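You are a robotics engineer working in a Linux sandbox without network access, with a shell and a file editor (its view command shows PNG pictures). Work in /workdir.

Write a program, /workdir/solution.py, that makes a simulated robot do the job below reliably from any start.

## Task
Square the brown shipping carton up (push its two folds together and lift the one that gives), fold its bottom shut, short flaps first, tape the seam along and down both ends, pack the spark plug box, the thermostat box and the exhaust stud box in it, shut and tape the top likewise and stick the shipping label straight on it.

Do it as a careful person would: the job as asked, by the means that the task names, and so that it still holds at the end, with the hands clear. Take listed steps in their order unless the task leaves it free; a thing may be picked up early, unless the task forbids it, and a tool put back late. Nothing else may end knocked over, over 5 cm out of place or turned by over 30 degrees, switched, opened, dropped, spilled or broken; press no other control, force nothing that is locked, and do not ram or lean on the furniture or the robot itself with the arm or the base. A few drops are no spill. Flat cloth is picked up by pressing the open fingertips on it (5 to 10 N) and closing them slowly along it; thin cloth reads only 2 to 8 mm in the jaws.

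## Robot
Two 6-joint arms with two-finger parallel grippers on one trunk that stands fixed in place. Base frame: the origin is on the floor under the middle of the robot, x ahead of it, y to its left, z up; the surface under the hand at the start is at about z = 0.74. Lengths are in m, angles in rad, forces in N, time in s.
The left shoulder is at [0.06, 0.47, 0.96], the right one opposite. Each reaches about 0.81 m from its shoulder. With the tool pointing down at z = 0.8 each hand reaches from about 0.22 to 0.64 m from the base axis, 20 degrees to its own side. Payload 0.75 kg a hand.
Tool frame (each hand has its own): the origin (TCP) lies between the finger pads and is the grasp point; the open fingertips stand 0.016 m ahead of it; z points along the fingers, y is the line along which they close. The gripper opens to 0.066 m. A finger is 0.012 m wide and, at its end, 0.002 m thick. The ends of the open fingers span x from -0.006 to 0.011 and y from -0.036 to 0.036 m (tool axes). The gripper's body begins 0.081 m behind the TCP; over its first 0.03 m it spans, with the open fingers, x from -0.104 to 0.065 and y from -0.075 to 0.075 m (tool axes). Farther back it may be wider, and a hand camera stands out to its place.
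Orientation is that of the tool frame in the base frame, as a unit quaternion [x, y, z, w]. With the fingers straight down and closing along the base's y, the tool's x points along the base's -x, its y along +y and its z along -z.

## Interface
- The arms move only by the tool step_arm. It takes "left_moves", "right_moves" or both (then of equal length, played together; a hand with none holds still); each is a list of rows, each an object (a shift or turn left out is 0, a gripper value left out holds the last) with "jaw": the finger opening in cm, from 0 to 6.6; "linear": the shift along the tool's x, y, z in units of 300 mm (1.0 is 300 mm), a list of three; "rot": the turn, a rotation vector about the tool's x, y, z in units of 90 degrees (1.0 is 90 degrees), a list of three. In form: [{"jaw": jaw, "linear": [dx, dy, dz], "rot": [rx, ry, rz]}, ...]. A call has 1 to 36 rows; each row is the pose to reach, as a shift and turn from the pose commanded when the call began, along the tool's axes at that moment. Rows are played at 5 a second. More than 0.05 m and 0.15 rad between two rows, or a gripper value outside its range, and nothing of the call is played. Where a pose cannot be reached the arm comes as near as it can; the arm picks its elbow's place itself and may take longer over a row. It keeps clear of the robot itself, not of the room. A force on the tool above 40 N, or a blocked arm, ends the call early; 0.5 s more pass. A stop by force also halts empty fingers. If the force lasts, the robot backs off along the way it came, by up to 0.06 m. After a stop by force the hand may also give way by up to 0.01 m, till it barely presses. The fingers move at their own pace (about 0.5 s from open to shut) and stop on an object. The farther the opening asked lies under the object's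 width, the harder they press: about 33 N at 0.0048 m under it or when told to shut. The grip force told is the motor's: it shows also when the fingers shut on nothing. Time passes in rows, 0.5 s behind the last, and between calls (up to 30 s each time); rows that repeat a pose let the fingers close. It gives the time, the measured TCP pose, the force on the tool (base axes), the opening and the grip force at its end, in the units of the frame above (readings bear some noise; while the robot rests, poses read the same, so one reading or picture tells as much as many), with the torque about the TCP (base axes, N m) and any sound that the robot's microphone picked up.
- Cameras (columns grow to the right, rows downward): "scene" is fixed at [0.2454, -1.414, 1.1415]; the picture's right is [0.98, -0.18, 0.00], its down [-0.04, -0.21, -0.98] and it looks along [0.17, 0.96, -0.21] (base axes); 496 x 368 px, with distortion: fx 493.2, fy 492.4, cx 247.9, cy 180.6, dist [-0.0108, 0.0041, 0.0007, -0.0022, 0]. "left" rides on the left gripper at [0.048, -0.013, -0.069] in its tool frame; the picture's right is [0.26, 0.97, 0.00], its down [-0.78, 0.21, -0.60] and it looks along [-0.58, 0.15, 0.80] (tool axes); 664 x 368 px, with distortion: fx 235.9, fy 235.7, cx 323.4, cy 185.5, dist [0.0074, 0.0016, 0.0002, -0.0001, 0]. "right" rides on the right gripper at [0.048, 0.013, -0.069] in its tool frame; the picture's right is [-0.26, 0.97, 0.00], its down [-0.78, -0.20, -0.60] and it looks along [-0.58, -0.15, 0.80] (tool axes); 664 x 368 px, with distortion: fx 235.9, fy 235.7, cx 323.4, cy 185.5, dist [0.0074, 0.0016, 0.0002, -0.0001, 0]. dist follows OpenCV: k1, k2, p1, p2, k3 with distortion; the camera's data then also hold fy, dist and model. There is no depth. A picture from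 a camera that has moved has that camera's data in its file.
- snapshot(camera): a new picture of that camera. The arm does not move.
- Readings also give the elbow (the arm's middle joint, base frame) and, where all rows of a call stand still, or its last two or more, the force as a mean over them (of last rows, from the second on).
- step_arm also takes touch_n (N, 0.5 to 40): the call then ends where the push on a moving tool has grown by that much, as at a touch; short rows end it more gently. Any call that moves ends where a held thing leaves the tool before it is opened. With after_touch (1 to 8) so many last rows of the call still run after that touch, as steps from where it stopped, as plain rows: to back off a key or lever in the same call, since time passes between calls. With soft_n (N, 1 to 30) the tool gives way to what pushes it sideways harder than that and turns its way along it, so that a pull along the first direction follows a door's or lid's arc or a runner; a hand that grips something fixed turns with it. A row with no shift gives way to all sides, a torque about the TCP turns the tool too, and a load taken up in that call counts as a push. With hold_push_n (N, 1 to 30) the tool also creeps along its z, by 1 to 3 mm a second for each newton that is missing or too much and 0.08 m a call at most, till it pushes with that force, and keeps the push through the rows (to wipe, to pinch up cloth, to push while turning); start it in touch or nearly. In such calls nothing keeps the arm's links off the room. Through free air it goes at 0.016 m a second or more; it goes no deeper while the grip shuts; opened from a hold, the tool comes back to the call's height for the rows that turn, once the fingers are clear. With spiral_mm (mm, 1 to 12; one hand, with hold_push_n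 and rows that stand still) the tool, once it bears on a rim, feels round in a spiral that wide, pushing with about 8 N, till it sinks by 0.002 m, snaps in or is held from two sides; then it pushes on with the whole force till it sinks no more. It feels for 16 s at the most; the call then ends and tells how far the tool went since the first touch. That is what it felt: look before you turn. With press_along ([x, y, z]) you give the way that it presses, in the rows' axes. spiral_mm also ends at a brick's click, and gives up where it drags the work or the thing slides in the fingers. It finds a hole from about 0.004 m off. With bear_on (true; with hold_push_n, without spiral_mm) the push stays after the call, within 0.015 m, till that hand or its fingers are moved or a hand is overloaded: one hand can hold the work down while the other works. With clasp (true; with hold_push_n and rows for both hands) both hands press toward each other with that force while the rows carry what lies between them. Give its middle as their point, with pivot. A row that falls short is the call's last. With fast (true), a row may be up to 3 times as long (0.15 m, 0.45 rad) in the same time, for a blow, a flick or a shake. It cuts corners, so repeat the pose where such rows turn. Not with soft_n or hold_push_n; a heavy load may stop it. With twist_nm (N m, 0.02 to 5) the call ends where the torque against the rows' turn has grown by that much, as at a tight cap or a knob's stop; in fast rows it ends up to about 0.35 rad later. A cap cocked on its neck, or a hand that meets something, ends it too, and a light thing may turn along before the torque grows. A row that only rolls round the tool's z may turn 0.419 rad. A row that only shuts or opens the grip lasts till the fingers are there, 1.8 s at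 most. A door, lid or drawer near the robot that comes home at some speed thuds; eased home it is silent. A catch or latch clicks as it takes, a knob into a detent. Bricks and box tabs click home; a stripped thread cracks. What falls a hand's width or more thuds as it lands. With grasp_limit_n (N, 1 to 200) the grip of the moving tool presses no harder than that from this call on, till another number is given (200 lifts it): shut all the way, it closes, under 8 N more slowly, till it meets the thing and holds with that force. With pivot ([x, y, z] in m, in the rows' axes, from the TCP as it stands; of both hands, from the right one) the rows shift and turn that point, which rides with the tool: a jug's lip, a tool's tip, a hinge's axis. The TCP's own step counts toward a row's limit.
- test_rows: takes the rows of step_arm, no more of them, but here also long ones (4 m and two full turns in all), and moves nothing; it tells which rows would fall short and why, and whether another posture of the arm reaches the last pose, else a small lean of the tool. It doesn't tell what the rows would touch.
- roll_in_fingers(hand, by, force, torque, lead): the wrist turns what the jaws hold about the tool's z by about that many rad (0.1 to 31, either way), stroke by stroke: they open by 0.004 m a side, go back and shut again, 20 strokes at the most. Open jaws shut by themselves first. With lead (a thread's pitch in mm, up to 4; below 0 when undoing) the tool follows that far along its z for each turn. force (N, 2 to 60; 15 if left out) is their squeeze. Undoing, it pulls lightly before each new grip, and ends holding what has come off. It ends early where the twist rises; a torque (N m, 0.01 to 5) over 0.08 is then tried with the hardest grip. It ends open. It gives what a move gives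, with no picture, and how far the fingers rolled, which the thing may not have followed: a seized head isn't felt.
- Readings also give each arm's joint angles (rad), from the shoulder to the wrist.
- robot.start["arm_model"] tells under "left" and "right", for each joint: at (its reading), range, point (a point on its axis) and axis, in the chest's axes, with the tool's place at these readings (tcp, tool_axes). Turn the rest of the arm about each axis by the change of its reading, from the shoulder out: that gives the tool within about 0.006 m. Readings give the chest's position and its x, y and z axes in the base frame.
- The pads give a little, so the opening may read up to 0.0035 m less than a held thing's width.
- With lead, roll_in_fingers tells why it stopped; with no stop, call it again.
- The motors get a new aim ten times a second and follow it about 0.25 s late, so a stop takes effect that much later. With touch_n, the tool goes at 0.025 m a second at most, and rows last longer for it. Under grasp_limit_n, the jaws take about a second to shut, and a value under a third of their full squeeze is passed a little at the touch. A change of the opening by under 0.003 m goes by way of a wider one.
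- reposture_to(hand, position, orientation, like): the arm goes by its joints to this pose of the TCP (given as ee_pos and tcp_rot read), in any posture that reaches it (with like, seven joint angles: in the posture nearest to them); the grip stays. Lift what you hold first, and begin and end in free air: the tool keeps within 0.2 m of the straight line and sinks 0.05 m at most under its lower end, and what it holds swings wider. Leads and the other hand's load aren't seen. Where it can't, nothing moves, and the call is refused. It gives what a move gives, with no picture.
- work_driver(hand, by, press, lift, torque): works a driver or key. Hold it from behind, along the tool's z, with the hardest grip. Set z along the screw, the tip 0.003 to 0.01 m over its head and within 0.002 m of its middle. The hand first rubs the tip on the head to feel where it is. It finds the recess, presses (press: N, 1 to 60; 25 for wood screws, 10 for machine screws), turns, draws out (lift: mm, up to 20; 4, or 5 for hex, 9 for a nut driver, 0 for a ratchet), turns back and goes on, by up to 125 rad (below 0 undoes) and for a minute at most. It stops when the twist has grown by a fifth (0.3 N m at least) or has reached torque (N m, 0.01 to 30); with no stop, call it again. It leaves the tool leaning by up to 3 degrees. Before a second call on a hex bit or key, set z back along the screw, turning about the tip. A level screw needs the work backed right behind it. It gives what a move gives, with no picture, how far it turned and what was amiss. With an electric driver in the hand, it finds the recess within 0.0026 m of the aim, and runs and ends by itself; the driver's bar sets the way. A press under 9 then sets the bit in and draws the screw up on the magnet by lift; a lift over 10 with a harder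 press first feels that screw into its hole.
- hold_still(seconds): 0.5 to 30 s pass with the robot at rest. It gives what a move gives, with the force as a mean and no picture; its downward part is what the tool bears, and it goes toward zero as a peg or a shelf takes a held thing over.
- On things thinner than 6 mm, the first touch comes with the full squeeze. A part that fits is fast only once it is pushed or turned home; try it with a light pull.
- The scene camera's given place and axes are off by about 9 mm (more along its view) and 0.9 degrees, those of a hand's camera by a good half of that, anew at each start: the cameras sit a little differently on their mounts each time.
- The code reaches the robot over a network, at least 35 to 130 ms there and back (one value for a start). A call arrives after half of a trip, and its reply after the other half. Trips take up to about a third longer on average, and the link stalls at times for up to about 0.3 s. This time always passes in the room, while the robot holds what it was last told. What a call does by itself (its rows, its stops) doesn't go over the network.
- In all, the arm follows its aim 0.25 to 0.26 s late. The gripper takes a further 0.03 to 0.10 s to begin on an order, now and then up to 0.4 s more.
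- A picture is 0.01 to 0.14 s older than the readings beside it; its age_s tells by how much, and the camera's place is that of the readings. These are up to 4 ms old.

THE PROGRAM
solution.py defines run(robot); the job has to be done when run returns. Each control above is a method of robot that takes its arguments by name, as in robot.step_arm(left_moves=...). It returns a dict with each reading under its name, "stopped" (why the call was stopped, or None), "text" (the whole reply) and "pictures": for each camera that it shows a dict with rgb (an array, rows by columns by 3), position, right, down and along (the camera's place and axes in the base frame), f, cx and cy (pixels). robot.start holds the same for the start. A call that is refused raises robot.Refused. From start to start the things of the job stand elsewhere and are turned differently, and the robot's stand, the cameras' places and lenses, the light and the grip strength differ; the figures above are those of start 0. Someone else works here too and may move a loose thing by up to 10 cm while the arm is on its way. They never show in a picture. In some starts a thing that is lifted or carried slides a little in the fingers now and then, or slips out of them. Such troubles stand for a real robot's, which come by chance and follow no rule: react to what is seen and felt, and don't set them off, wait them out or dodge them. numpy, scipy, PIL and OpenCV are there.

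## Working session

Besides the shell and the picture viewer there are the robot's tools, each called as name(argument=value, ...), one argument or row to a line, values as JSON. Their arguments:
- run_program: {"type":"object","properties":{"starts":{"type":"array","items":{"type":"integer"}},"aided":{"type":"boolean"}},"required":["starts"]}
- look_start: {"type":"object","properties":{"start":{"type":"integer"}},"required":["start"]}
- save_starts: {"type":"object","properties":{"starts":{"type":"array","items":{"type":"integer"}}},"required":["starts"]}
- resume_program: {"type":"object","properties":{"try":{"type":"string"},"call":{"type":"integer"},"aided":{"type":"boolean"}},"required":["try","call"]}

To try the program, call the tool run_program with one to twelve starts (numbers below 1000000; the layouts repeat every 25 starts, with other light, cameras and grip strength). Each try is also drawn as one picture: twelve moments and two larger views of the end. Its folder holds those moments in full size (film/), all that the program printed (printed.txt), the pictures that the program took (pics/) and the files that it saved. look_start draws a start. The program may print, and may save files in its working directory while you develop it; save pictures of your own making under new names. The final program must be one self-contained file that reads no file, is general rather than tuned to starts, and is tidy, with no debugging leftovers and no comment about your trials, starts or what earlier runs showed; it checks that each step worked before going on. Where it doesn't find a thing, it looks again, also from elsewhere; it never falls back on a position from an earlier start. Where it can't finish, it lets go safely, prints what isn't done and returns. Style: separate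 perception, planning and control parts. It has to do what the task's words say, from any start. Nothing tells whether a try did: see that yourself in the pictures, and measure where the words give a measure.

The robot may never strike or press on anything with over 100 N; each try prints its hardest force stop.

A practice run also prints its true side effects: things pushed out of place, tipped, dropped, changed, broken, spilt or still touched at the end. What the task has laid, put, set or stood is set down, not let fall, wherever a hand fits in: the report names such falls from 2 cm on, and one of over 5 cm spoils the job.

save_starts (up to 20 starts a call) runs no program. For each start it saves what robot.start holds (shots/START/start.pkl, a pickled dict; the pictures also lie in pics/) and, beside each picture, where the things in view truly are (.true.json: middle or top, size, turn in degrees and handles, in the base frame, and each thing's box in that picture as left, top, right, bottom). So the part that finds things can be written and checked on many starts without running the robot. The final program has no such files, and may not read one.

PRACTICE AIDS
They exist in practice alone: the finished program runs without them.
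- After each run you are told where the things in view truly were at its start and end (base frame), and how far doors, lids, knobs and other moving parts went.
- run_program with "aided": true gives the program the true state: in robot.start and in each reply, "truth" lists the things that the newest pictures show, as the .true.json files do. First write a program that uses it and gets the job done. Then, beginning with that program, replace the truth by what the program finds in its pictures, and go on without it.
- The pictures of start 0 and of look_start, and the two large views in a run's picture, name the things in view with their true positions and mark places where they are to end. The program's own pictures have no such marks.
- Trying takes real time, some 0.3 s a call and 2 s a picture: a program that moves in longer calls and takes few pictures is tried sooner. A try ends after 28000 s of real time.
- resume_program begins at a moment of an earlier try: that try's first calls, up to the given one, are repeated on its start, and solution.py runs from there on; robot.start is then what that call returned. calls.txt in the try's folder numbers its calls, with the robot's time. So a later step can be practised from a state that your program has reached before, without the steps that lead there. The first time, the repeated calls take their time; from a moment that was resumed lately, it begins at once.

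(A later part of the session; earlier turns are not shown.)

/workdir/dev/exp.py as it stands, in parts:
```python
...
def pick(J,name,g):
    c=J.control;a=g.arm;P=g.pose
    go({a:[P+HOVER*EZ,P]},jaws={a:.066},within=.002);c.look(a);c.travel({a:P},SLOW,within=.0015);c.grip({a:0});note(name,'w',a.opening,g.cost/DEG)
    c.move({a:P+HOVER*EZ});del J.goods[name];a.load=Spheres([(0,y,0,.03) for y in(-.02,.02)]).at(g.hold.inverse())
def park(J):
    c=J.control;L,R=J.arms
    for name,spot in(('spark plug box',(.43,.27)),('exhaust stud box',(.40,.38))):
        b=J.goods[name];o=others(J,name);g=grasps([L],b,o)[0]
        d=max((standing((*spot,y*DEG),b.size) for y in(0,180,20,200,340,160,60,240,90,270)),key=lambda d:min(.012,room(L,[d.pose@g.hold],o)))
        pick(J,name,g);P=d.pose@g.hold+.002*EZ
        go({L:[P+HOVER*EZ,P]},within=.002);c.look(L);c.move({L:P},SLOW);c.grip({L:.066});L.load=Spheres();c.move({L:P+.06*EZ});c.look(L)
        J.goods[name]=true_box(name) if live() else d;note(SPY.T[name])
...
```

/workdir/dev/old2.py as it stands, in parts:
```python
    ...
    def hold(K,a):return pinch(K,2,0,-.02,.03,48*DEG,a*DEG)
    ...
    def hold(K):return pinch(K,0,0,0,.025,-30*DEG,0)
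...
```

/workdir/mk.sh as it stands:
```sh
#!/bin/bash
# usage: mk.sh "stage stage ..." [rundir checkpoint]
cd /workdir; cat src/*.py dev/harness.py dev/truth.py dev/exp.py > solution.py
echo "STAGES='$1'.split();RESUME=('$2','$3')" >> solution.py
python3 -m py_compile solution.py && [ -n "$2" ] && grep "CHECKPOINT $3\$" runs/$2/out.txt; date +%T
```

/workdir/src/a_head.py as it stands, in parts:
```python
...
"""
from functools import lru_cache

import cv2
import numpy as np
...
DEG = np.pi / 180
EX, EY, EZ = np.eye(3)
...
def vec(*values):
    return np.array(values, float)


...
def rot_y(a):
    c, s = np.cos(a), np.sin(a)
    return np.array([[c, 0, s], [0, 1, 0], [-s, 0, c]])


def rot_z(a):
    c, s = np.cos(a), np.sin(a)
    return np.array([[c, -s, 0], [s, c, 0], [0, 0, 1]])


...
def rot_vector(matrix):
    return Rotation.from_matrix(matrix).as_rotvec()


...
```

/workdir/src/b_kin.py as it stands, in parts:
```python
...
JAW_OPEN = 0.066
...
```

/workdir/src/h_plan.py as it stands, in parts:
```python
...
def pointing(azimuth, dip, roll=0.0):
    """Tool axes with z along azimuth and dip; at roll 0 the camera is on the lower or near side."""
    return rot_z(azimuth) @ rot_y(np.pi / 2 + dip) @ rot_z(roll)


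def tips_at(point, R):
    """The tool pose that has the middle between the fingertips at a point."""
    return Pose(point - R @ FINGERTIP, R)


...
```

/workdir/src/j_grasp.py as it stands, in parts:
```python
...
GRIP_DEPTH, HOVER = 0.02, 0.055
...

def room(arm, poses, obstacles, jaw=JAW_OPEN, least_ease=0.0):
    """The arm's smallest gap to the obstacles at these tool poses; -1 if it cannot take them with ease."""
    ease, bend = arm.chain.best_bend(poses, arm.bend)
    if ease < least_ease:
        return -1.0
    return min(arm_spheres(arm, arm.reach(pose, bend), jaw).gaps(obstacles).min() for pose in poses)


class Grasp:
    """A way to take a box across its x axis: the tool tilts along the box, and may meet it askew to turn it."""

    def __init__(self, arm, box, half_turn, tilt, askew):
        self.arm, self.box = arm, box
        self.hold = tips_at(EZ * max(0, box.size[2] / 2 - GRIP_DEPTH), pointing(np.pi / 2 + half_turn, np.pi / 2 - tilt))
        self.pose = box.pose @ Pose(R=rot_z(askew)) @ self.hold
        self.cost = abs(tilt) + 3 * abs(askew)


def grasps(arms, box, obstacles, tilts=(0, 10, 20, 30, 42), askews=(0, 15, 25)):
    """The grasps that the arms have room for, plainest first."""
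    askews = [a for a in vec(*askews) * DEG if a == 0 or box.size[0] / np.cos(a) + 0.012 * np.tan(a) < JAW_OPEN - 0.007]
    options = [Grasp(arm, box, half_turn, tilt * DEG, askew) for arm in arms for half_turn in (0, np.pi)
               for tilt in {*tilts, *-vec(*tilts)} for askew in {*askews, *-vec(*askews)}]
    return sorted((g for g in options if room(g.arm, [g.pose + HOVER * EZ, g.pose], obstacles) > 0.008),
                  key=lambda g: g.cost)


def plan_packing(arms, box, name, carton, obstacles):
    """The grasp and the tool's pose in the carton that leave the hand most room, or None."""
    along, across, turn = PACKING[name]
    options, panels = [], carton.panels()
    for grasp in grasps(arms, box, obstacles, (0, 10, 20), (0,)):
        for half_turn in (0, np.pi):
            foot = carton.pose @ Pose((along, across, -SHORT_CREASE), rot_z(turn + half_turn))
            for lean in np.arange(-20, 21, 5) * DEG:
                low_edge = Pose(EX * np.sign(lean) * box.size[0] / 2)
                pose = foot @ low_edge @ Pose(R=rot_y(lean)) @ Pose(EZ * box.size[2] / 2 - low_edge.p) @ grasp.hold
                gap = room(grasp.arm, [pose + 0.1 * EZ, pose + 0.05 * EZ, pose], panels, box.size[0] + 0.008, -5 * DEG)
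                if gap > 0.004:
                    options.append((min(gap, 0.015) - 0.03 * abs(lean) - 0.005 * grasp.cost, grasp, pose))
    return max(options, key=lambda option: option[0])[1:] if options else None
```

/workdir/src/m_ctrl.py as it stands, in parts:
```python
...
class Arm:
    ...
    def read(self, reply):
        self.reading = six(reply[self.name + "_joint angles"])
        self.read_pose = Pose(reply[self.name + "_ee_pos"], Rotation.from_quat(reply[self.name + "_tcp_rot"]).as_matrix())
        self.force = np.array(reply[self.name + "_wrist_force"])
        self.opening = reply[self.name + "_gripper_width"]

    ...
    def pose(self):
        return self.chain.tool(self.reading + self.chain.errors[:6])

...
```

View /workdir/v/a.png

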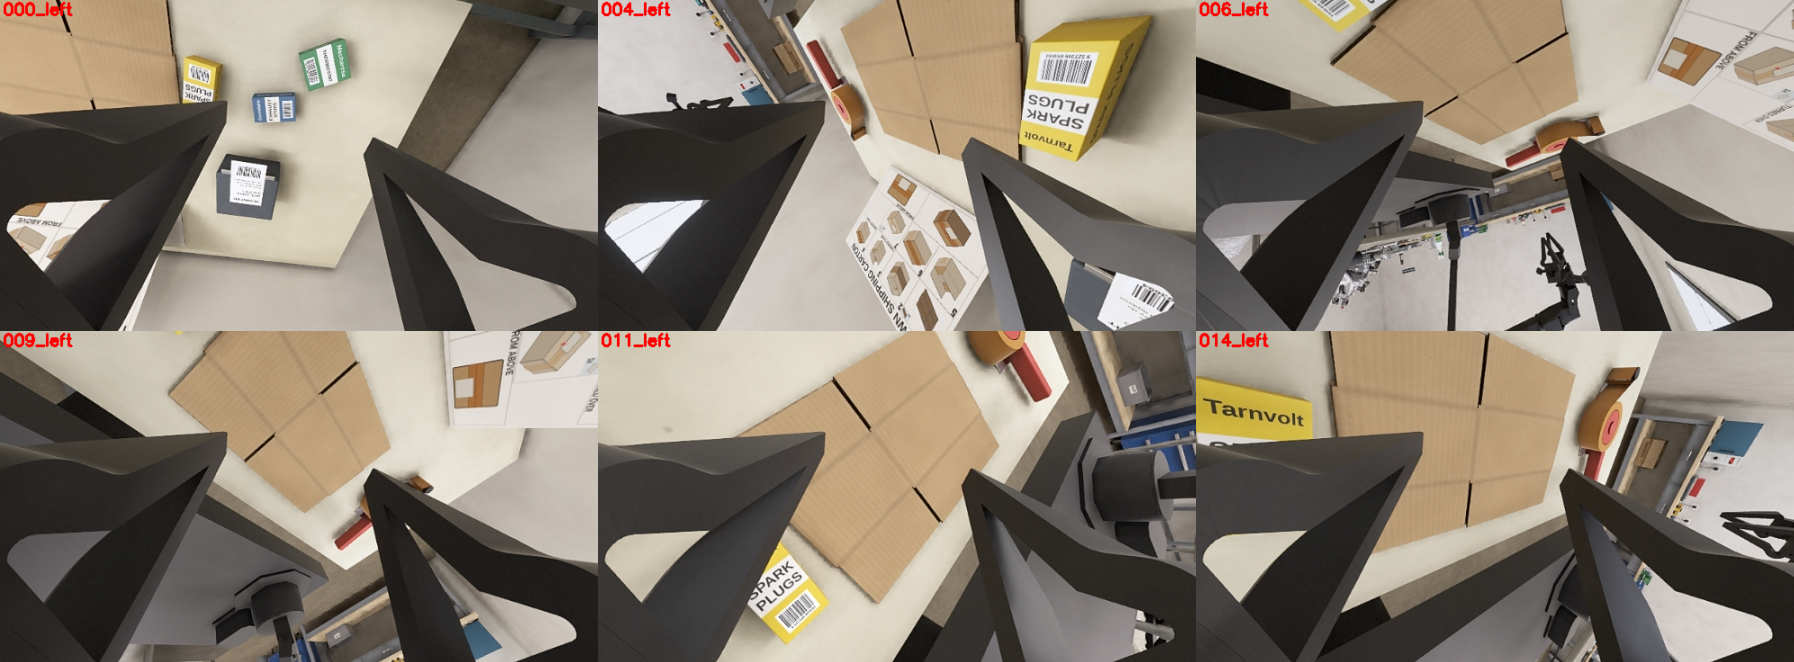

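```bash
cd /workdir && python3 - <<'E'
s=open('src/j_grasp.py').read()
a=s.index('class Grasp');b=s.index('def plan_packing')
s=s[:a]+'''class Grasp:
    """A way to take a box across its x axis. The tool may tilt and shift along the box, and may meet it
    askew or leaning, in which case the closing jaws turn the box their way."""

    def __init__(self, arm, box, half_turn, tilt, shift, askew, lean):
        self.arm, self.box, self.tilt = arm, box, tilt
        point = vec(0, shift * box.size[1], max(0, box.size[2] / 2 - GRIP_DEPTH))
        R = pointing(np.pi / 2 + half_turn, np.pi / 2 - tilt)
        self.hold = tips_at(point, R)
        self.pose = box.pose @ tips_at(point - 0.009 * np.tan(lean) * EX, rot_z(askew) @ rot_y(lean) @ R)


def grasps(arms, box, obstacles, plain=False):
    """The grasps that the arms have room for, plainest first."""
    tilts = vec(0, 10, -10, 20, -20, 27, -27, 34, -34, 42, -42) * DEG
    ways = (product(tilts[:5], [0], [0], [0]) if plain else
            product(tilts, (0, 0.25, -0.25), vec(0, 12, -12, 25, -25) * DEG, vec(0, 10, -10, 20, -20) * DEG))
    for tilt, shift, askew, lean in sorted(ways, key=lambda way: np.abs(way) @ (1, 2, 2, 3)):
        width = box.size[0] / np.cos(askew) / np.cos(lean) + 0.012 * abs(askew) + 0.018 * abs(lean)
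        for arm, half_turn in product(arms, (0, np.pi)) if width < JAW_OPEN - 0.0059 else ():
            grasp = Grasp(arm, box, half_turn, tilt, shift, askew, lean)
            if room(arm, [grasp.pose + HOVER * EZ, grasp.pose], obstacles) > 0.007:
                yield grasp


'''+s[b:]
s=s.replace("obstacles, (0, 10, 20), (0,))","obstacles, plain=True)").replace("0.005 * grasp.cost","0.005 * abs(grasp.tilt)").replace("least_ease=0.0","least_ease=-5 * DEG").replace("box.size[0] + 0.008, -5 * DEG)","box.size[0] + 0.008)")
open('src/j_grasp.py','w').write(s)
s=open('src/a_head.py').read();open('src/a_head.py','w').write(s.replace("lru_cache\n","lru_cache\nfrom itertools import product\n",1))
s=open('dev/exp.py').read();open('dev/exp.py','w').write(s.replace("grasps([L],b,o)[0]","next(grasps([L],b,o))").replace("g.cost/DEG","g.tilt/DEG,rot_vector(g.box.pose.R.T@g.pose.R@g.hold.R.T)/DEG"))
E
./mk.sh "gunback park flip splay pack" 037_start14 gunback; N=9400 python3 dev/dry.py | grep -v "rv\|name"
```

```text
[223 358s] CHECKPOINT gunback
23:50:52
ck park 246
ck flip 264
ck splay 275
ck pack 320
[227 8s] spark plug box w 0.003 0.0 [0 -0 0]
[238 30s] exhaust stud box w 0.003 -27.0 [0 0 0]
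[245 41s] cpu 0.5
[246 42s] CHECKPOINT park
[263 71s] cpu 0.3
[264 72s] CHECKPOINT flip
[271 87s]    left over [-0 0 0] [0 -0 0]
[275 91s] cpu 0.5
[275 91s] CHECKPOINT splay
[281 102s] spark plug box w 0.003 10.0 [0 0 0]
[295 126s] exhaust stud box w 0.003 20.0 [0 0 0]
[309 147s] thermostat box w 0.003 20.0 [0 -0 0]
[319 161s] cpu 1.8
[320 162s] CHECKPOINT pack
```

```bash
cd /workdir && ls && ls src dev && wc -l src/*.py dev/*.py && cat mk.sh && cat dev/exp.py
```

```text
__pycache__
dev
mk.sh
mont.py
pics
runs
shots
show.py
solution.py
src
start0
tab.py
v
zoom.py
zs.sh
dev:
an.py
base0.py
cal1.py
cal2.py
col.py
dry.py
e1.py
e2.py
e3.py
exp.py
fing.py
fit0.py
gs.py
harness.py
hv.py
ident.py
ident2.py
kin.py
kp.py
lib.py
old1.py
old2.py
t1.py
t10.py
t11.py
t2.py
t3.py
t4.py
t5.py
t6.py
t7.py
t8.py
t9.py
truth.py

src:
a_head.py
a_shape.py
b_kin.py
c_view.py
d_calib.py
e_things.py
h_plan.py
i_route.py
j_grasp.py
m_ctrl.py
p_job.py
   138 src/a_head.py
    61 src/a_shape.py
    86 src/b_kin.py
   173 src/c_view.py
   137 src/d_calib.py
    74 src/e_things.py
    43 src/h_plan.py
   114 src/i_route.py
    59 src/j_grasp.py
   204 src/m_ctrl.py
    36 src/p_job.py
    21 dev/an.py
    71 dev/base0.py
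    29 dev/cal1.py
    18 dev/cal2.py
    29 dev/col.py
    23 dev/dry.py
    20 dev/e1.py
    18 dev/e2.py
    17 dev/e3.py
    80 dev/exp.py
    35 dev/fing.py
    50 dev/fit0.py
     9 dev/gs.py
    61 dev/harness.py
    26 dev/hv.py
    22 dev/ident.py
    13 dev/ident2.py
    34 dev/kin.py
    11 dev/kp.py
    47 dev/lib.py
    96 dev/old1.py
   255 dev/old2.py
    23 dev/t1.py
    11 dev/t10.py
     8 dev/t11.py
    17 dev/t2.py
    11 dev/t3.py
    14 dev/t4.py
    18 dev/t5.py
     9 dev/t6.py
    12 dev/t7.py
    27 dev/t8.py
    18 dev/t9.py
    21 dev/truth.py
  2299 total
#!/bin/bash
# usage: mk.sh "stage stage ..." [rundir checkpoint]
cd /workdir; cat src/*.py dev/harness.py dev/truth.py dev/exp.py > solution.py
echo "STAGES='$1'.split();RESUME=('$2','$3')" >> solution.py
python3 -m py_compile solution.py && [ -n "$2" ] && grep "CHECKPOINT $3\$" runs/$2/out.txt; date +%T
GRIP=tips_at(vec(-.172,.035,-.023),pointing(0,57*DEG))
GUN=Spheres([(0,0,z,.015) for z in(-.015,.015)],[(-.03,.012,z,.022) for z in(-.01,.01)],[(-.098+.027*np.cos(a),.06+.027*np.sin(a),0,.034) for a in np.arange(6)*np.pi/3],[(x,.035,0,.021) for x in np.arange(-.28,-.15,.028)])
def TK():return upright(true_carton())
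def krep(t):
    K=TK();note(t,K.pose.p.round(3),'rv',(rot_vector(K.pose.R)/DEG).round(),'skew %.0f'%(K.skew/DEG),(K.flaps[0]/DEG).round().astype(int).tolist(),*[x for a in JOB.arms for x in(a.name[0],((a.pose.p-a.aim.p)*1e3).round(),a.force.round())])
def live():return SPY.t>250
def K_(J):
    if live():J.K=TK()
    return J.K
def obstacles(J):
    o=FIXTURES+J.K.panels()+list(J.goods.values())+[Block(on_table(.583,.198,-88*DEG,.037),(.12,.118,.075)),Block(on_table(.745,-.161,-90*DEG,.13),(.42,.19,.265))]
    return o+([GUN.at(J.G)] if not len(J.right.load.rows) else [])
def go(goals,speed=FAST,jaws=None,within=None):
    J=JOB;c=J.control
    for a,j in (jaws or {}).items():a.jaw=j
    for stage in plan_routes(J.arms,{a:g if isinstance(g,np.ndarray) else a.ready_for(g if isinstance(g,list) else [g]) for a,g in goals.items()},obstacles(J)):
        c.travel(stage,speed,within=within)
BIAS={}
def push(paths,n=1,speed=SLOW):
    c=JOB.control;B={a:BIAS.get(a,np.zeros(3)) for a in paths}
    c.move({a:(lambda s,a=a:paths[a](s)+B[a]*(1 if n else 1-s)) for a in paths},speed)
    for a in paths:BIAS[a]=B[a]*(n>0)
    for k in range(n):
        for a in paths:BIAS[a]=np.clip(BIAS[a]+paths[a](1).p-a.pose.p,-.025,.025)
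        c.move({a:paths[a](1)+BIAS[a] for a in paths},CREEP)
    if n:note('   left over',*[((a.pose.p-paths[a](1).p)*1e3).round() for a in paths])
def gunback(J):
    c=J.control;L,R=J.arms;L.load=Spheres();R.load=GUN.at(GRIP.inverse());J.K=TK()
    if not hasattr(J,'goods'):J.goods={n:true_box(n) for n in GOODS}
    P=J.G@GRIP
    go({L:rest_pose(L.chain),R:R.reach(P+.07*EZ,-1)},BRISK);c.move({R:P+.045*EZ},CREEP);st('over',R)
    try:c.move({R:P+.001*EZ},.012,touch_n=15)
    except Blocked:pass
    st('down',R);c.grip({R:.04});c.move({R:R.aim-.05*P.R[:,2]},SLOW);R.load=Spheres()
    go({R:rest_pose(R.chain)});c.look(R);note(SPY.T['red tape gun'])
def others(J,name):return [o for o in obstacles(J) if o is not J.goods.get(name)]
def pick(J,name,g):
    c=J.control;a=g.arm;P=g.pose
    go({a:[P+HOVER*EZ,P]},jaws={a:.066},within=.002);c.look(a);c.travel({a:P},SLOW,within=.0015);c.grip({a:0});note(name,'w',a.opening,g.tilt/DEG,rot_vector(g.box.pose.R.T@g.pose.R@g.hold.R.T)/DEG)
    c.move({a:P+HOVER*EZ});del J.goods[name];a.load=Spheres([(0,y,0,.03) for y in(-.02,.02)]).at(g.hold.inverse())
def park(J):
    c=J.control;L,R=J.arms
    for name,spot in(('spark plug box',(.43,.27)),('exhaust stud box',(.40,.38))):
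        b=J.goods[name];o=others(J,name);g=next(grasps([L],b,o))
        d=max((standing((*spot,y*DEG),b.size) for y in(0,180,20,200,340,160,60,240,90,270)),key=lambda d:min(.012,room(L,[d.pose@g.hold],o)))
        pick(J,name,g);P=d.pose@g.hold+.002*EZ
        go({L:[P+HOVER*EZ,P]},within=.002);c.look(L);c.move({L:P},SLOW);c.grip({L:.066});L.load=Spheres();c.move({L:P+.06*EZ});c.look(L)
        J.goods[name]=true_box(name) if live() else d;note(SPY.T[name])
def clasp(K,k,rho,tau,gap,v=0):
    W=K.wall(k);R=W.R@axes(EY,x=-EZ)@rot_z(rho*DEG)@rot_y(tau*DEG)
    return tips_at(W((0,-BOARD-gap-.004*abs(np.sin(tau*DEG)),v)),R)
def flip(J):
    c=J.control;L,R=J.arms;scene();K0=K_(J);WK={L:3,R:1};rho={L:-20,R:20}
    P=[K0.pose,on_table(.37,-.06,-90*DEG,.20)];P+=[P[1]@Pose(R=rot_x(-a*DEG)) for a in(60,120,180)]
    P+=[on_table(.36,.01,-90*DEG,h)@Pose(R=rot_x(np.pi)) for h in(.09,.052)];T=[30,25,8,-8,-25,-35,-35]
    def at(a,u,gap=-.014):
        k=min(int(u),len(P)-2);return clasp(Carton(P[k].toward(P[k+1],u-k),K0.skew),WK[a],rho[a],np.interp(u,range(len(P)),T),gap,-.015)
    go({a:[at(a,0,.04)]+[at(a,u) for u in range(len(P))] for a in J.arms},jaws={L:.06,R:.06})
    c.travel({a:at(a,0,.008) for a in J.arms},SLOW,within=.002);c.move({a:at(a,0) for a in J.arms},CREEP);krep('clasped');scene()
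    for u,w,sp in((0,1,SLOW),(1,2.5,BRISK),(2.5,4,BRISK),(4,5,BRISK),(5,6,CREEP)):
        c.move({a:(lambda s,a=a:at(a,u+s*(w-u))) for a in J.arms},sp);scene();krep(w)
    c.move({a:at(a,6,.03)+.01*EZ for a in J.arms},SLOW);J.K=Carton(on_table(.36,.01,-90*DEG,.054));scene();krep('free')
def splay(J):
    c=J.control;L,R=J.arms;K=K_(J);WK={L:2,R:0}
    def at(a,ang,gap=0):
        return tips_at(K.flap(WK[a],0,ang*DEG)((0,.002+gap,.06)),pointing(K.pose.yaw+(np.pi if a is R else 0),55*DEG))
    go({a:[at(a,0,.02)+.04*EZ,at(a,-100)] for a in J.arms},jaws={L:.002,R:.002})
    c.travel({a:at(a,0,.02) for a in J.arms},SLOW,within=.002)
    A=[0,-50,-100,-20]
    for p,q in zip(A,A[1:]):
        push({a:(lambda s,a=a:at(a,p+s*(q-p))) for a in J.arms},q==-100);scene();krep(q)
    c.move({a:a.aim+.05*EZ for a in J.arms});J.K.flaps[0,[0,2]]=-45*DEG
def pack(J):
    c=J.control;L,R=J.arms
    go({R:viewpoint(R.chain,J.K.pose.p,.33,pointing(80*DEG,60*DEG))},jaws={R:.066})
    for name in PACKING:
        c.look(R);K=K_(J);b=J.goods[name];g,P=plan_packing([L],b,name,K,others(J,name));pick(J,name,g)
        go({L:[P+.16*EZ,P]},within=.002);c.look(L);c.travel({L:P+.06*EZ},BRISK,within=.002);krep('in');c.move({L:P+.002*EZ},SLOW);scene();krep('down');note(SPY.T[name])
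        c.grip({L:b.size[0]+.008});L.load=Spheres();c.move({L:[P-.025*P.R[:,2],P+.16*EZ]});c.look(L);krep('out');note(K_(J).pose.local(SPY.T[name]['centre']),SPY.T[name])
    c.look(R)
```

resume_program(
  try="037_start14",
  call=223,
  aided=true,
)

```text
start 14: the program ran to its end; ended at 419 s after 42 calls; force stops 1, the hardest at 40 N; side effects: pc carton right is still touched; pc carton left is still touched; picture: runs/038_start14/film.png
truly, at the start (base frame, m): brown shipping carton middle [0.38, -0.102, 0.742], turned -72.0 degrees; spark plug box middle [0.412, 0.134, 0.76], turned -172.0 degrees; brown shipping carton inside top [0.338, -0.117, 0.818], turned -72.0 degrees; thermostat box middle [0.337, 0.244, 0.76], turned -13.0 degrees; exhaust stud box middle [0.561, 0.061, 0.755], turned 36.0 degrees; shipping label middle [0.55, 0.197, 0.815], turned -88.0 degrees; brown shipping carton left wall middle [0.369, -0.069, 0.748], turned to 2.0 degrees (shut 90.0, open 0.0); brown shipping carton left bottom flap middle [0.288, -0.096, 0.748], turned to 0.0 degrees (shut 90.0, open 0.0); brown shipping carton front bottom flap middle [0.296, -0.131, 0.742], turned to 0.0 degrees (shut 90.0, open 0.0); brown shipping carton left top flap middle [0.449, -0.042, 0.748], turned to 0.0 degrees (shut 90.0, open 0.0); brown shipping carton front top flap middle [0.464, -0.074, 0.742], turned to 0.0 degrees (shut 90.0, open 0.0); brown shipping carton back wall middle [0.427, -0.245, 0.751], turned to 178.0 degrees (shut 90.0, open 0.0); brown shipping carton back bottom flap middle [0.343, -0.273, 0.751], turned to 0.0 degrees (shut 90.0, open 0.0); brown shipping carton back top flap middle [0.512, -0.216, 0.751], turned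 to 0.0 degrees (shut 90.0, open 0.0); brown shipping carton right wall middle [0.439, -0.278, 0.744], turned to 2.0 degrees (shut 90.0, open 0.0); brown shipping carton right bottom flap middle [0.358, -0.305, 0.744], turned to -0.0 degrees (shut 90.0, open 0.0)
truly, at the end (base frame, m): brown shipping carton middle [0.325, -0.141, 0.866], turned -60.0 degrees; brown shipping carton inside top [0.392, -0.104, 0.911], turned -60.0 degrees; thermostat box middle [0.337, 0.244, 0.76], turned -13.0 degrees; exhaust stud box middle [0.399, 0.381, 0.755], turned 1.0 degrees; brown shipping carton left wall middle [0.338, -0.009, 0.866], turned to 87.4 degrees (shut 90.0, open 0.0); brown shipping carton right wall middle [0.449, -0.204, 0.866], turned to 87.4 degrees (shut 90.0, open 0.0); brown shipping carton left bottom flap middle [0.356, -0.043, 0.913], turned to 90.0 degrees (shut 90.0, open 0.0); brown shipping carton right bottom flap middle [0.431, -0.17, 0.913], turned to 90.0 degrees (shut 90.0, open 0.0); brown shipping carton left top flap middle [0.338, -0.009, 0.782], turned to 0.0 degrees (shut 90.0, open 0.0); brown shipping carton right top flap middle [0.448, -0.204, 0.782], turned to -0.0 degrees (shut 90.0, open 0.0); brown shipping carton back bottom flap middle [0.429, -0.09, 0.917], turned to 90.3 degrees (shut 90.0, open 0.0); brown shipping carton front bottom flap middle [0.358, -0.123, 0.917], turned to 90.3 degrees (shut 90.0, open 0.0); brown shipping carton back wall middle [0.462, -0.071, 0.866], turned to 92.6 degrees (shut 90.0, open 0.0); brown shipping carton back top flap middle [0.461, -0.072, 0.778], turned to 1.3 degrees (shut 90.0, open 0.0); brown shipping carton front top flap middle [0.325, -0.141, 0.778], turned to 0.3 degrees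 (shut 90.0, open 0.0); red tape gun middle [0.409, -0.484, 0.769], turned 10.0 degrees
truly, parts that move: brown shipping carton left wall turns from 90 (shut) to 0 (open) degrees: 2 at the start, 2 to 87.4 on the way, 87.4 at the end; brown shipping carton left bottom flap turns from 90 (shut) to 0 (open) degrees: 0 at the start, 0 to 90 on the way, 90 at the end; brown shipping carton front bottom flap turns from 90 (shut) to 0 (open) degrees: 0 at the start, 0 to 90.3 on the way, 90.3 at the end; brown shipping carton left top flap turns from 90 (shut) to 0 (open) degrees: 0 at the start, 0 to 0 on the way, 0 at the end; brown shipping carton front top flap turns from 90 (shut) to 0 (open) degrees: 0 at the start, 0 to 0.3 on the way, 0.3 at the end; brown shipping carton back wall turns from 90 (shut) to 0 (open) degrees: 178 at the start, 92.6 to 178 on the way, 92.6 at the end; brown shipping carton back bottom flap turns from 90 (shut) to 0 (open) degrees: 0 at the start, 0 to 90.3 on the way, 90.3 at the end; brown shipping carton back top flap turns from 90 (shut) to 0 (open) degrees: 0 at the start, 0 to 1.8 on the way, 1.3 at the end
ck park 255
Blocked('stopped in row 7 (left hand): the force on the tool passed its limit at 40 N (the
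```

```bash
cd /workdir && cat $(ls -d runs/*|tail -1)/out.txt|cut -c1-300; cat src/a_head.py src/a_shape.py src/b_kin.py
```

```text
[230 368s] spark plug box w 0.0476 0.0 [0 -0 0]
[239 382s] {'name': 'spark plug box', 'centre': [0.427, 0.272, 0.76], 'size': [0.048, 0.092, 0.04], 'yaw': 0.0, 'tilt': 0, 'foot_top_z': [0.74, 0.78], 'n': 239}
[246 394s] exhaust stud box w 0.0445 -27.0 [0 0 0]
[254 407s] {'name': 'exhaust stud box', 'centre': [0.399, 0.381, 0.755], 'size': [0.045, 0.075, 0.03], 'yaw': 1.0, 'tilt': 0, 'foot_top_z': [0.74, 0.77], 'n': 254}
[254 407s] cpu 0.6
[255 408s] CHECKPOINT park
[262 419s] !! stopped in row 7 (left hand) the force on the tool passed its limit at 40 N (the readings are from after the stop); the commanded pose is now the measured one
[262 419s] Traceback play:1062 < move:1066 < flip:1266 
 Blocked('stopped in row 7 (left hand): the force on the tool passed its limit at 40 N (the readings are from after the stop); the commanded pose is now the measured one')
"""Erect, tape, pack, close and label a shipping carton with two arms.

Parts: geometry and kinematics, perception, planning, control, and the job's steps.
Lengths are in metres and angles in radians, in the robot's base frame.
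"""
from functools import lru_cache
from itertools import product

import cv2
import numpy as np
from scipy.optimize import least_squares
from scipy.sparse.csgraph import dijkstra
from scipy.spatial.transform import Rotation

# =============================================================================
# Geometry
# =============================================================================

DEG = np.pi / 180
EX, EY, EZ = np.eye(3)
TABLE = 0.74

# The carton: inside length and width, board, the creases' distance from its middle, flaps.
LENGTH, WIDTH, BOARD = 0.22, 0.15, 0.0035
LONG_CREASE, SHORT_CREASE, FLAP, SLOT = 0.0507, 0.0468, 0.0763, 0.003


def vec(*values):
    return np.array(values, float)


def unit(v):
    v = np.asarray(v, float)
    return v / np.linalg.norm(v)


def wrap(angle, period=2 * np.pi):
    return (angle + period / 2) % period - period / 2


def rot_x(a):
    c, s = np.cos(a), np.sin(a)
    return np.array([[1, 0, 0], [0, c, -s], [0, s, c]])


def rot_y(a):
    c, s = np.cos(a), np.sin(a)
    return np.array([[c, 0, s], [0, 1, 0], [-s, 0, c]])


def rot_z(a):
    c, s = np.cos(a), np.sin(a)
    return np.array([[c, -s, 0], [s, c, 0], [0, 0, 1]])


def rot(vector):
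    return cv2.Rodrigues(np.array(vector, float))[0]


def rot_vector(matrix):
    return Rotation.from_matrix(matrix).as_rotvec()


def axes(z, x=None, y=None):
    """The frame with this z whose x (or y) is nearest to the one given."""
    z = unit(z)
    y = unit(np.cross(z, np.cross(y, z) if x is None else x))
    return np.column_stack([np.cross(y, z), y, z])


def heading(v):
    return np.arctan2(v[1], v[0])


def direction(azimuth, dip=0.0):
    return vec(np.cos(azimuth) * np.cos(dip), np.sin(azimuth) * np.cos(dip), -np.sin(dip))


class Pose:
    """A rigid placement; calling it maps local points to the outer frame."""

    def __init__(self, p=(0, 0, 0), R=None):
        self.p = np.array(p, float)
        self.R = np.eye(3) if R is None else R

    def __call__(self, points):
        return np.asarray(points, float) @ self.R.T + self.p

    def __matmul__(self, other):
        return Pose(self(other.p), self.R @ other.R)

    def __add__(self, shift):
        return Pose(self.p + shift, self.R)

    def __sub__(self, shift):
        return Pose(self.p - shift, self.R)

    def inverse(self):
        return Pose(-self.p @ self.R, self.R.T)

    def local(self, points):
        return (np.asarray(points, float) - self.p) @ self.R

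    def toward(self, other, share):
        turn = rot_vector(self.R.T @ other.R)
        return Pose(self.p + share * (other.p - self.p), self.R @ rot(share * turn))

    def gap(self, other):
        cosine = (np.trace(self.R.T @ other.R) - 1) / 2
        return np.linalg.norm(other.p - self.p), np.arccos(np.clip(cosine, -1, 1))

    @property
    def yaw(self):
        return heading(self.R[:, 0])


def on_table(x, y, yaw, height=0.0):
    return Pose((x, y, TABLE + height), rot_z(yaw))


def stride(a, b):
    shift, turn = a.gap(b)
    return max(shift, turn * TURN_RADIUS)


def polyline(poses):
    marks = np.cumsum([0] + [stride(a, b) + 1e-9 for a, b in zip(poses, poses[1:])])

    def path(share):
        at = np.interp(share * marks[-1], marks, np.arange(len(poses)))
        k = min(int(at), len(poses) - 2)
        return poses[k].toward(poses[k + 1], at - k)
    return path


class Failure(Exception):
    """A step of the job could not be done."""


CUBE = np.mgrid[0:2, 0:2, 0:2].reshape(3, -1).T - 0.5


class Block:
    """A cuboid: the pose of its middle and its size."""

    def __init__(self, pose, size):
        self.pose, self.size = pose, np.array(size, float)

    @property
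    def corners(self):
        return self.pose(CUBE * self.size)

    def distance(self, points):
        out = np.abs(self.pose.local(points)) - self.size / 2
        return np.linalg.norm(np.maximum(out, 0), axis=-1) + np.minimum(out.max(-1), 0)


class Spheres:
    """Spheres, as rows of x, y, z and radius, that together cover a thing."""

    def __init__(self, *rows):
        self.rows = np.vstack([np.zeros((0, 4)), *rows])
        self.centres, self.radii = self.rows[:, :3], self.rows[:, 3]

    def at(self, pose):
        return Spheres(np.column_stack([pose(self.centres), self.radii]))

    def distance(self, points):
        return (np.linalg.norm(points[..., None, :] - self.centres, axis=-1) - self.radii).min(-1)

    def gaps(self, obstacles):
        return np.array([(obstacle.distance(self.centres) - self.radii).min() for obstacle in obstacles])


class Carton:
    """The carton about its middle: x along its length, z along the tube. Its walls 0 to 3 face -y, +x, +y and -x;
    skew is the angle between the first two, and flaps holds the folding angles at the +z end and at the -z end."""

    def __init__(self, pose, skew=np.pi / 2, flaps=np.zeros((2, 4))):
        self.pose, self.skew, self.flaps = pose, skew, np.array(flaps, float)

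    def wall(self, k):
        """The middle of a wall's inner face: x along it, y inward, z along the tube."""
        across = vec(np.cos(self.skew), np.sin(self.skew), 0)
        middle = (-across * WIDTH, EX * LENGTH, across * WIDTH, -EX * LENGTH)[k] / 2
        return self.pose @ Pose(middle, rot_z(k // 2 * np.pi + k % 2 * self.skew))

    def flap(self, k, end=0, angle=None):
        """The middle of a flap's crease: x along it, y out of the flap's inner face, z toward its edge."""
        angle = self.flaps[end, k] if angle is None else angle
        crease = Pose(EZ * (SHORT_CREASE if k % 2 else LONG_CREASE), rot_x(-angle))
        return self.wall(k) @ Pose(R=rot_y(np.pi * end)) @ crease

    def panels(self):
        """The four walls, then the flaps of both ends, as Blocks."""
        spans, heights = (LENGTH, WIDTH) * 2, (2 * LONG_CREASE, 2 * SHORT_CREASE) * 2
        walls = [Block(self.wall(k) @ Pose(-EY * BOARD / 2), (spans[k], BOARD, heights[k])) for k in range(4)]
        return walls + [Block(self.flap(k, end) @ Pose((0, -BOARD / 2, FLAP / 2)), (spans[k] - 2 * SLOT, BOARD, FLAP))
                        for end in (0, 1) for k in range(4)]

# =============================================================================
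# Kinematics
# =============================================================================

UPPER_ARM, FOREARM, HAND = vec(0.0596, 0, 0.3), 0.3, 0.2
JOINT_MARGIN = 0.13
FINGERTIP = vec(0.003, 0, 0.016)
JAW_OPEN = 0.066
CAMERA_MOUNT = {"left": Pose((0.048, -0.013, -0.0695), rot((-0.5439, -0.418, 1.264))),
                "right": Pose((0.048, 0.013, -0.0703), rot((-0.448, -0.5821, 1.7595)))}


def six(values):
    """The robot lists seven joints, of which the third is fixed."""
    return np.delete(np.array(values, float), 2, axis=0)


class Chain:
    """One arm's geometry, with the errors of its joint readings and of its camera's mount."""

    def __init__(self, name, start):
        model = start["arm_model"][name]
        self.name = name
        self.side = 1.0 if name == "left" else -1.0
        self.mirror = np.diag([1.0, -self.side, 1.0])
        self.shoulder = np.round(np.add(model["point"][1], start["chest position"]), 3)
        self.low, self.high = (six(model["range"]) + [JOINT_MARGIN, -JOINT_MARGIN]).T
        self.errors = np.zeros(12)
        self.white = None

    def links(self, q):
        """Elbow, wrist and tool pose at these joint angles."""
        R = rot_z(q[0]) @ rot_y(q[1])
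        elbow = R @ UPPER_ARM
        R = R @ rot_y(q[2] - np.pi / 2)
        wrist = elbow + R[:, 0] * FOREARM
        R = R @ rot_x(q[3]) @ rot_y(q[4]) @ rot_x(q[5]) @ rot_y(np.pi / 2)
        m, s = self.mirror, self.shoulder
        return m @ elbow + s, m @ wrist + s, Pose(m @ (wrist + R[:, 2] * HAND) + s, m @ R @ m)

    def tool(self, q):
        return self.links(q)[2]

    def solve(self, pose, bend=1):
        """Joint angles for a tool pose with the wrist bent this way (1 or -1), or None."""
        R = self.mirror @ pose.R @ self.mirror
        w = self.mirror @ (pose.p - self.shoulder) - R[:, 2] * HAND
        out, upper = np.hypot(w[0], w[1]), np.linalg.norm(UPPER_ARM)
        span = np.hypot(out, w[2])
        if not 0.1 < span < upper + FOREARM - 0.004:
            return None
        rise = np.arctan2(w[2], out) + np.arccos((upper**2 + span**2 - FOREARM**2) / (2 * upper * span))
        dip = np.arctan2(upper * np.sin(rise) - w[2], out - upper * np.cos(rise))
        lean = np.arctan2(UPPER_ARM[2], UPPER_ARM[0]) - rise
        W = (rot_z(heading(w)) @ rot_y(dip)).T @ R @ rot_y(-np.pi / 2)
        q = vec(heading(w), lean, dip + np.pi / 2 - lean, np.arctan2(bend * W[1, 0], -bend * W[2, 0]),
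                bend * np.arccos(np.clip(W[0, 0], -1, 1)), np.arctan2(bend * W[0, 1], bend * W[0, 2]))
        return q if (q > self.low).all() and (q < self.high).all() else None

    def ease(self, poses, bend):
        """How far the arm stays from a stretched elbow, a straight wrist and its limits on a way through poses."""
        way = [self.solve(pose, bend) for pose in poses]
        if len(poses) > 1 and all(q is not None for q in way):
            way += [self.solve(a.toward(b, 0.5), bend) for a, b in zip(poses, poses[1:])]
            way[::2], way[1::2] = way[:len(poses)], way[len(poses):]
        if any(q is None for q in way) or np.abs(np.diff(way, axis=0)).max(initial=0) > 1.3:
            return -np.inf
        way = np.array(way)
        return min(way[:, 2].min() - 55 * DEG, np.abs(way[:, 4]).min() - 8 * DEG,
                   (way - self.low).min(), (self.high - way).min())

    def best_bend(self, poses, present=1):
        """The ease of a way through poses, and the wrist's bend that gives it."""
        kept, other = self.ease(poses, present), self.ease(poses, -present)
        return (kept, present) if kept > min(other, 8 * DEG) - 3 * DEG else (other, -present)

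    def mount(self, errors=None):
        e = self.errors if errors is None else errors
        nominal = CAMERA_MOUNT[self.name]
        return Pose(nominal.p + e[6:9], rot(e[9:]) @ nominal.R)

    def camera(self, reading, errors=None):
        e = self.errors if errors is None else errors
        return self.tool(reading + e[:6]) @ self.mount(e)
```

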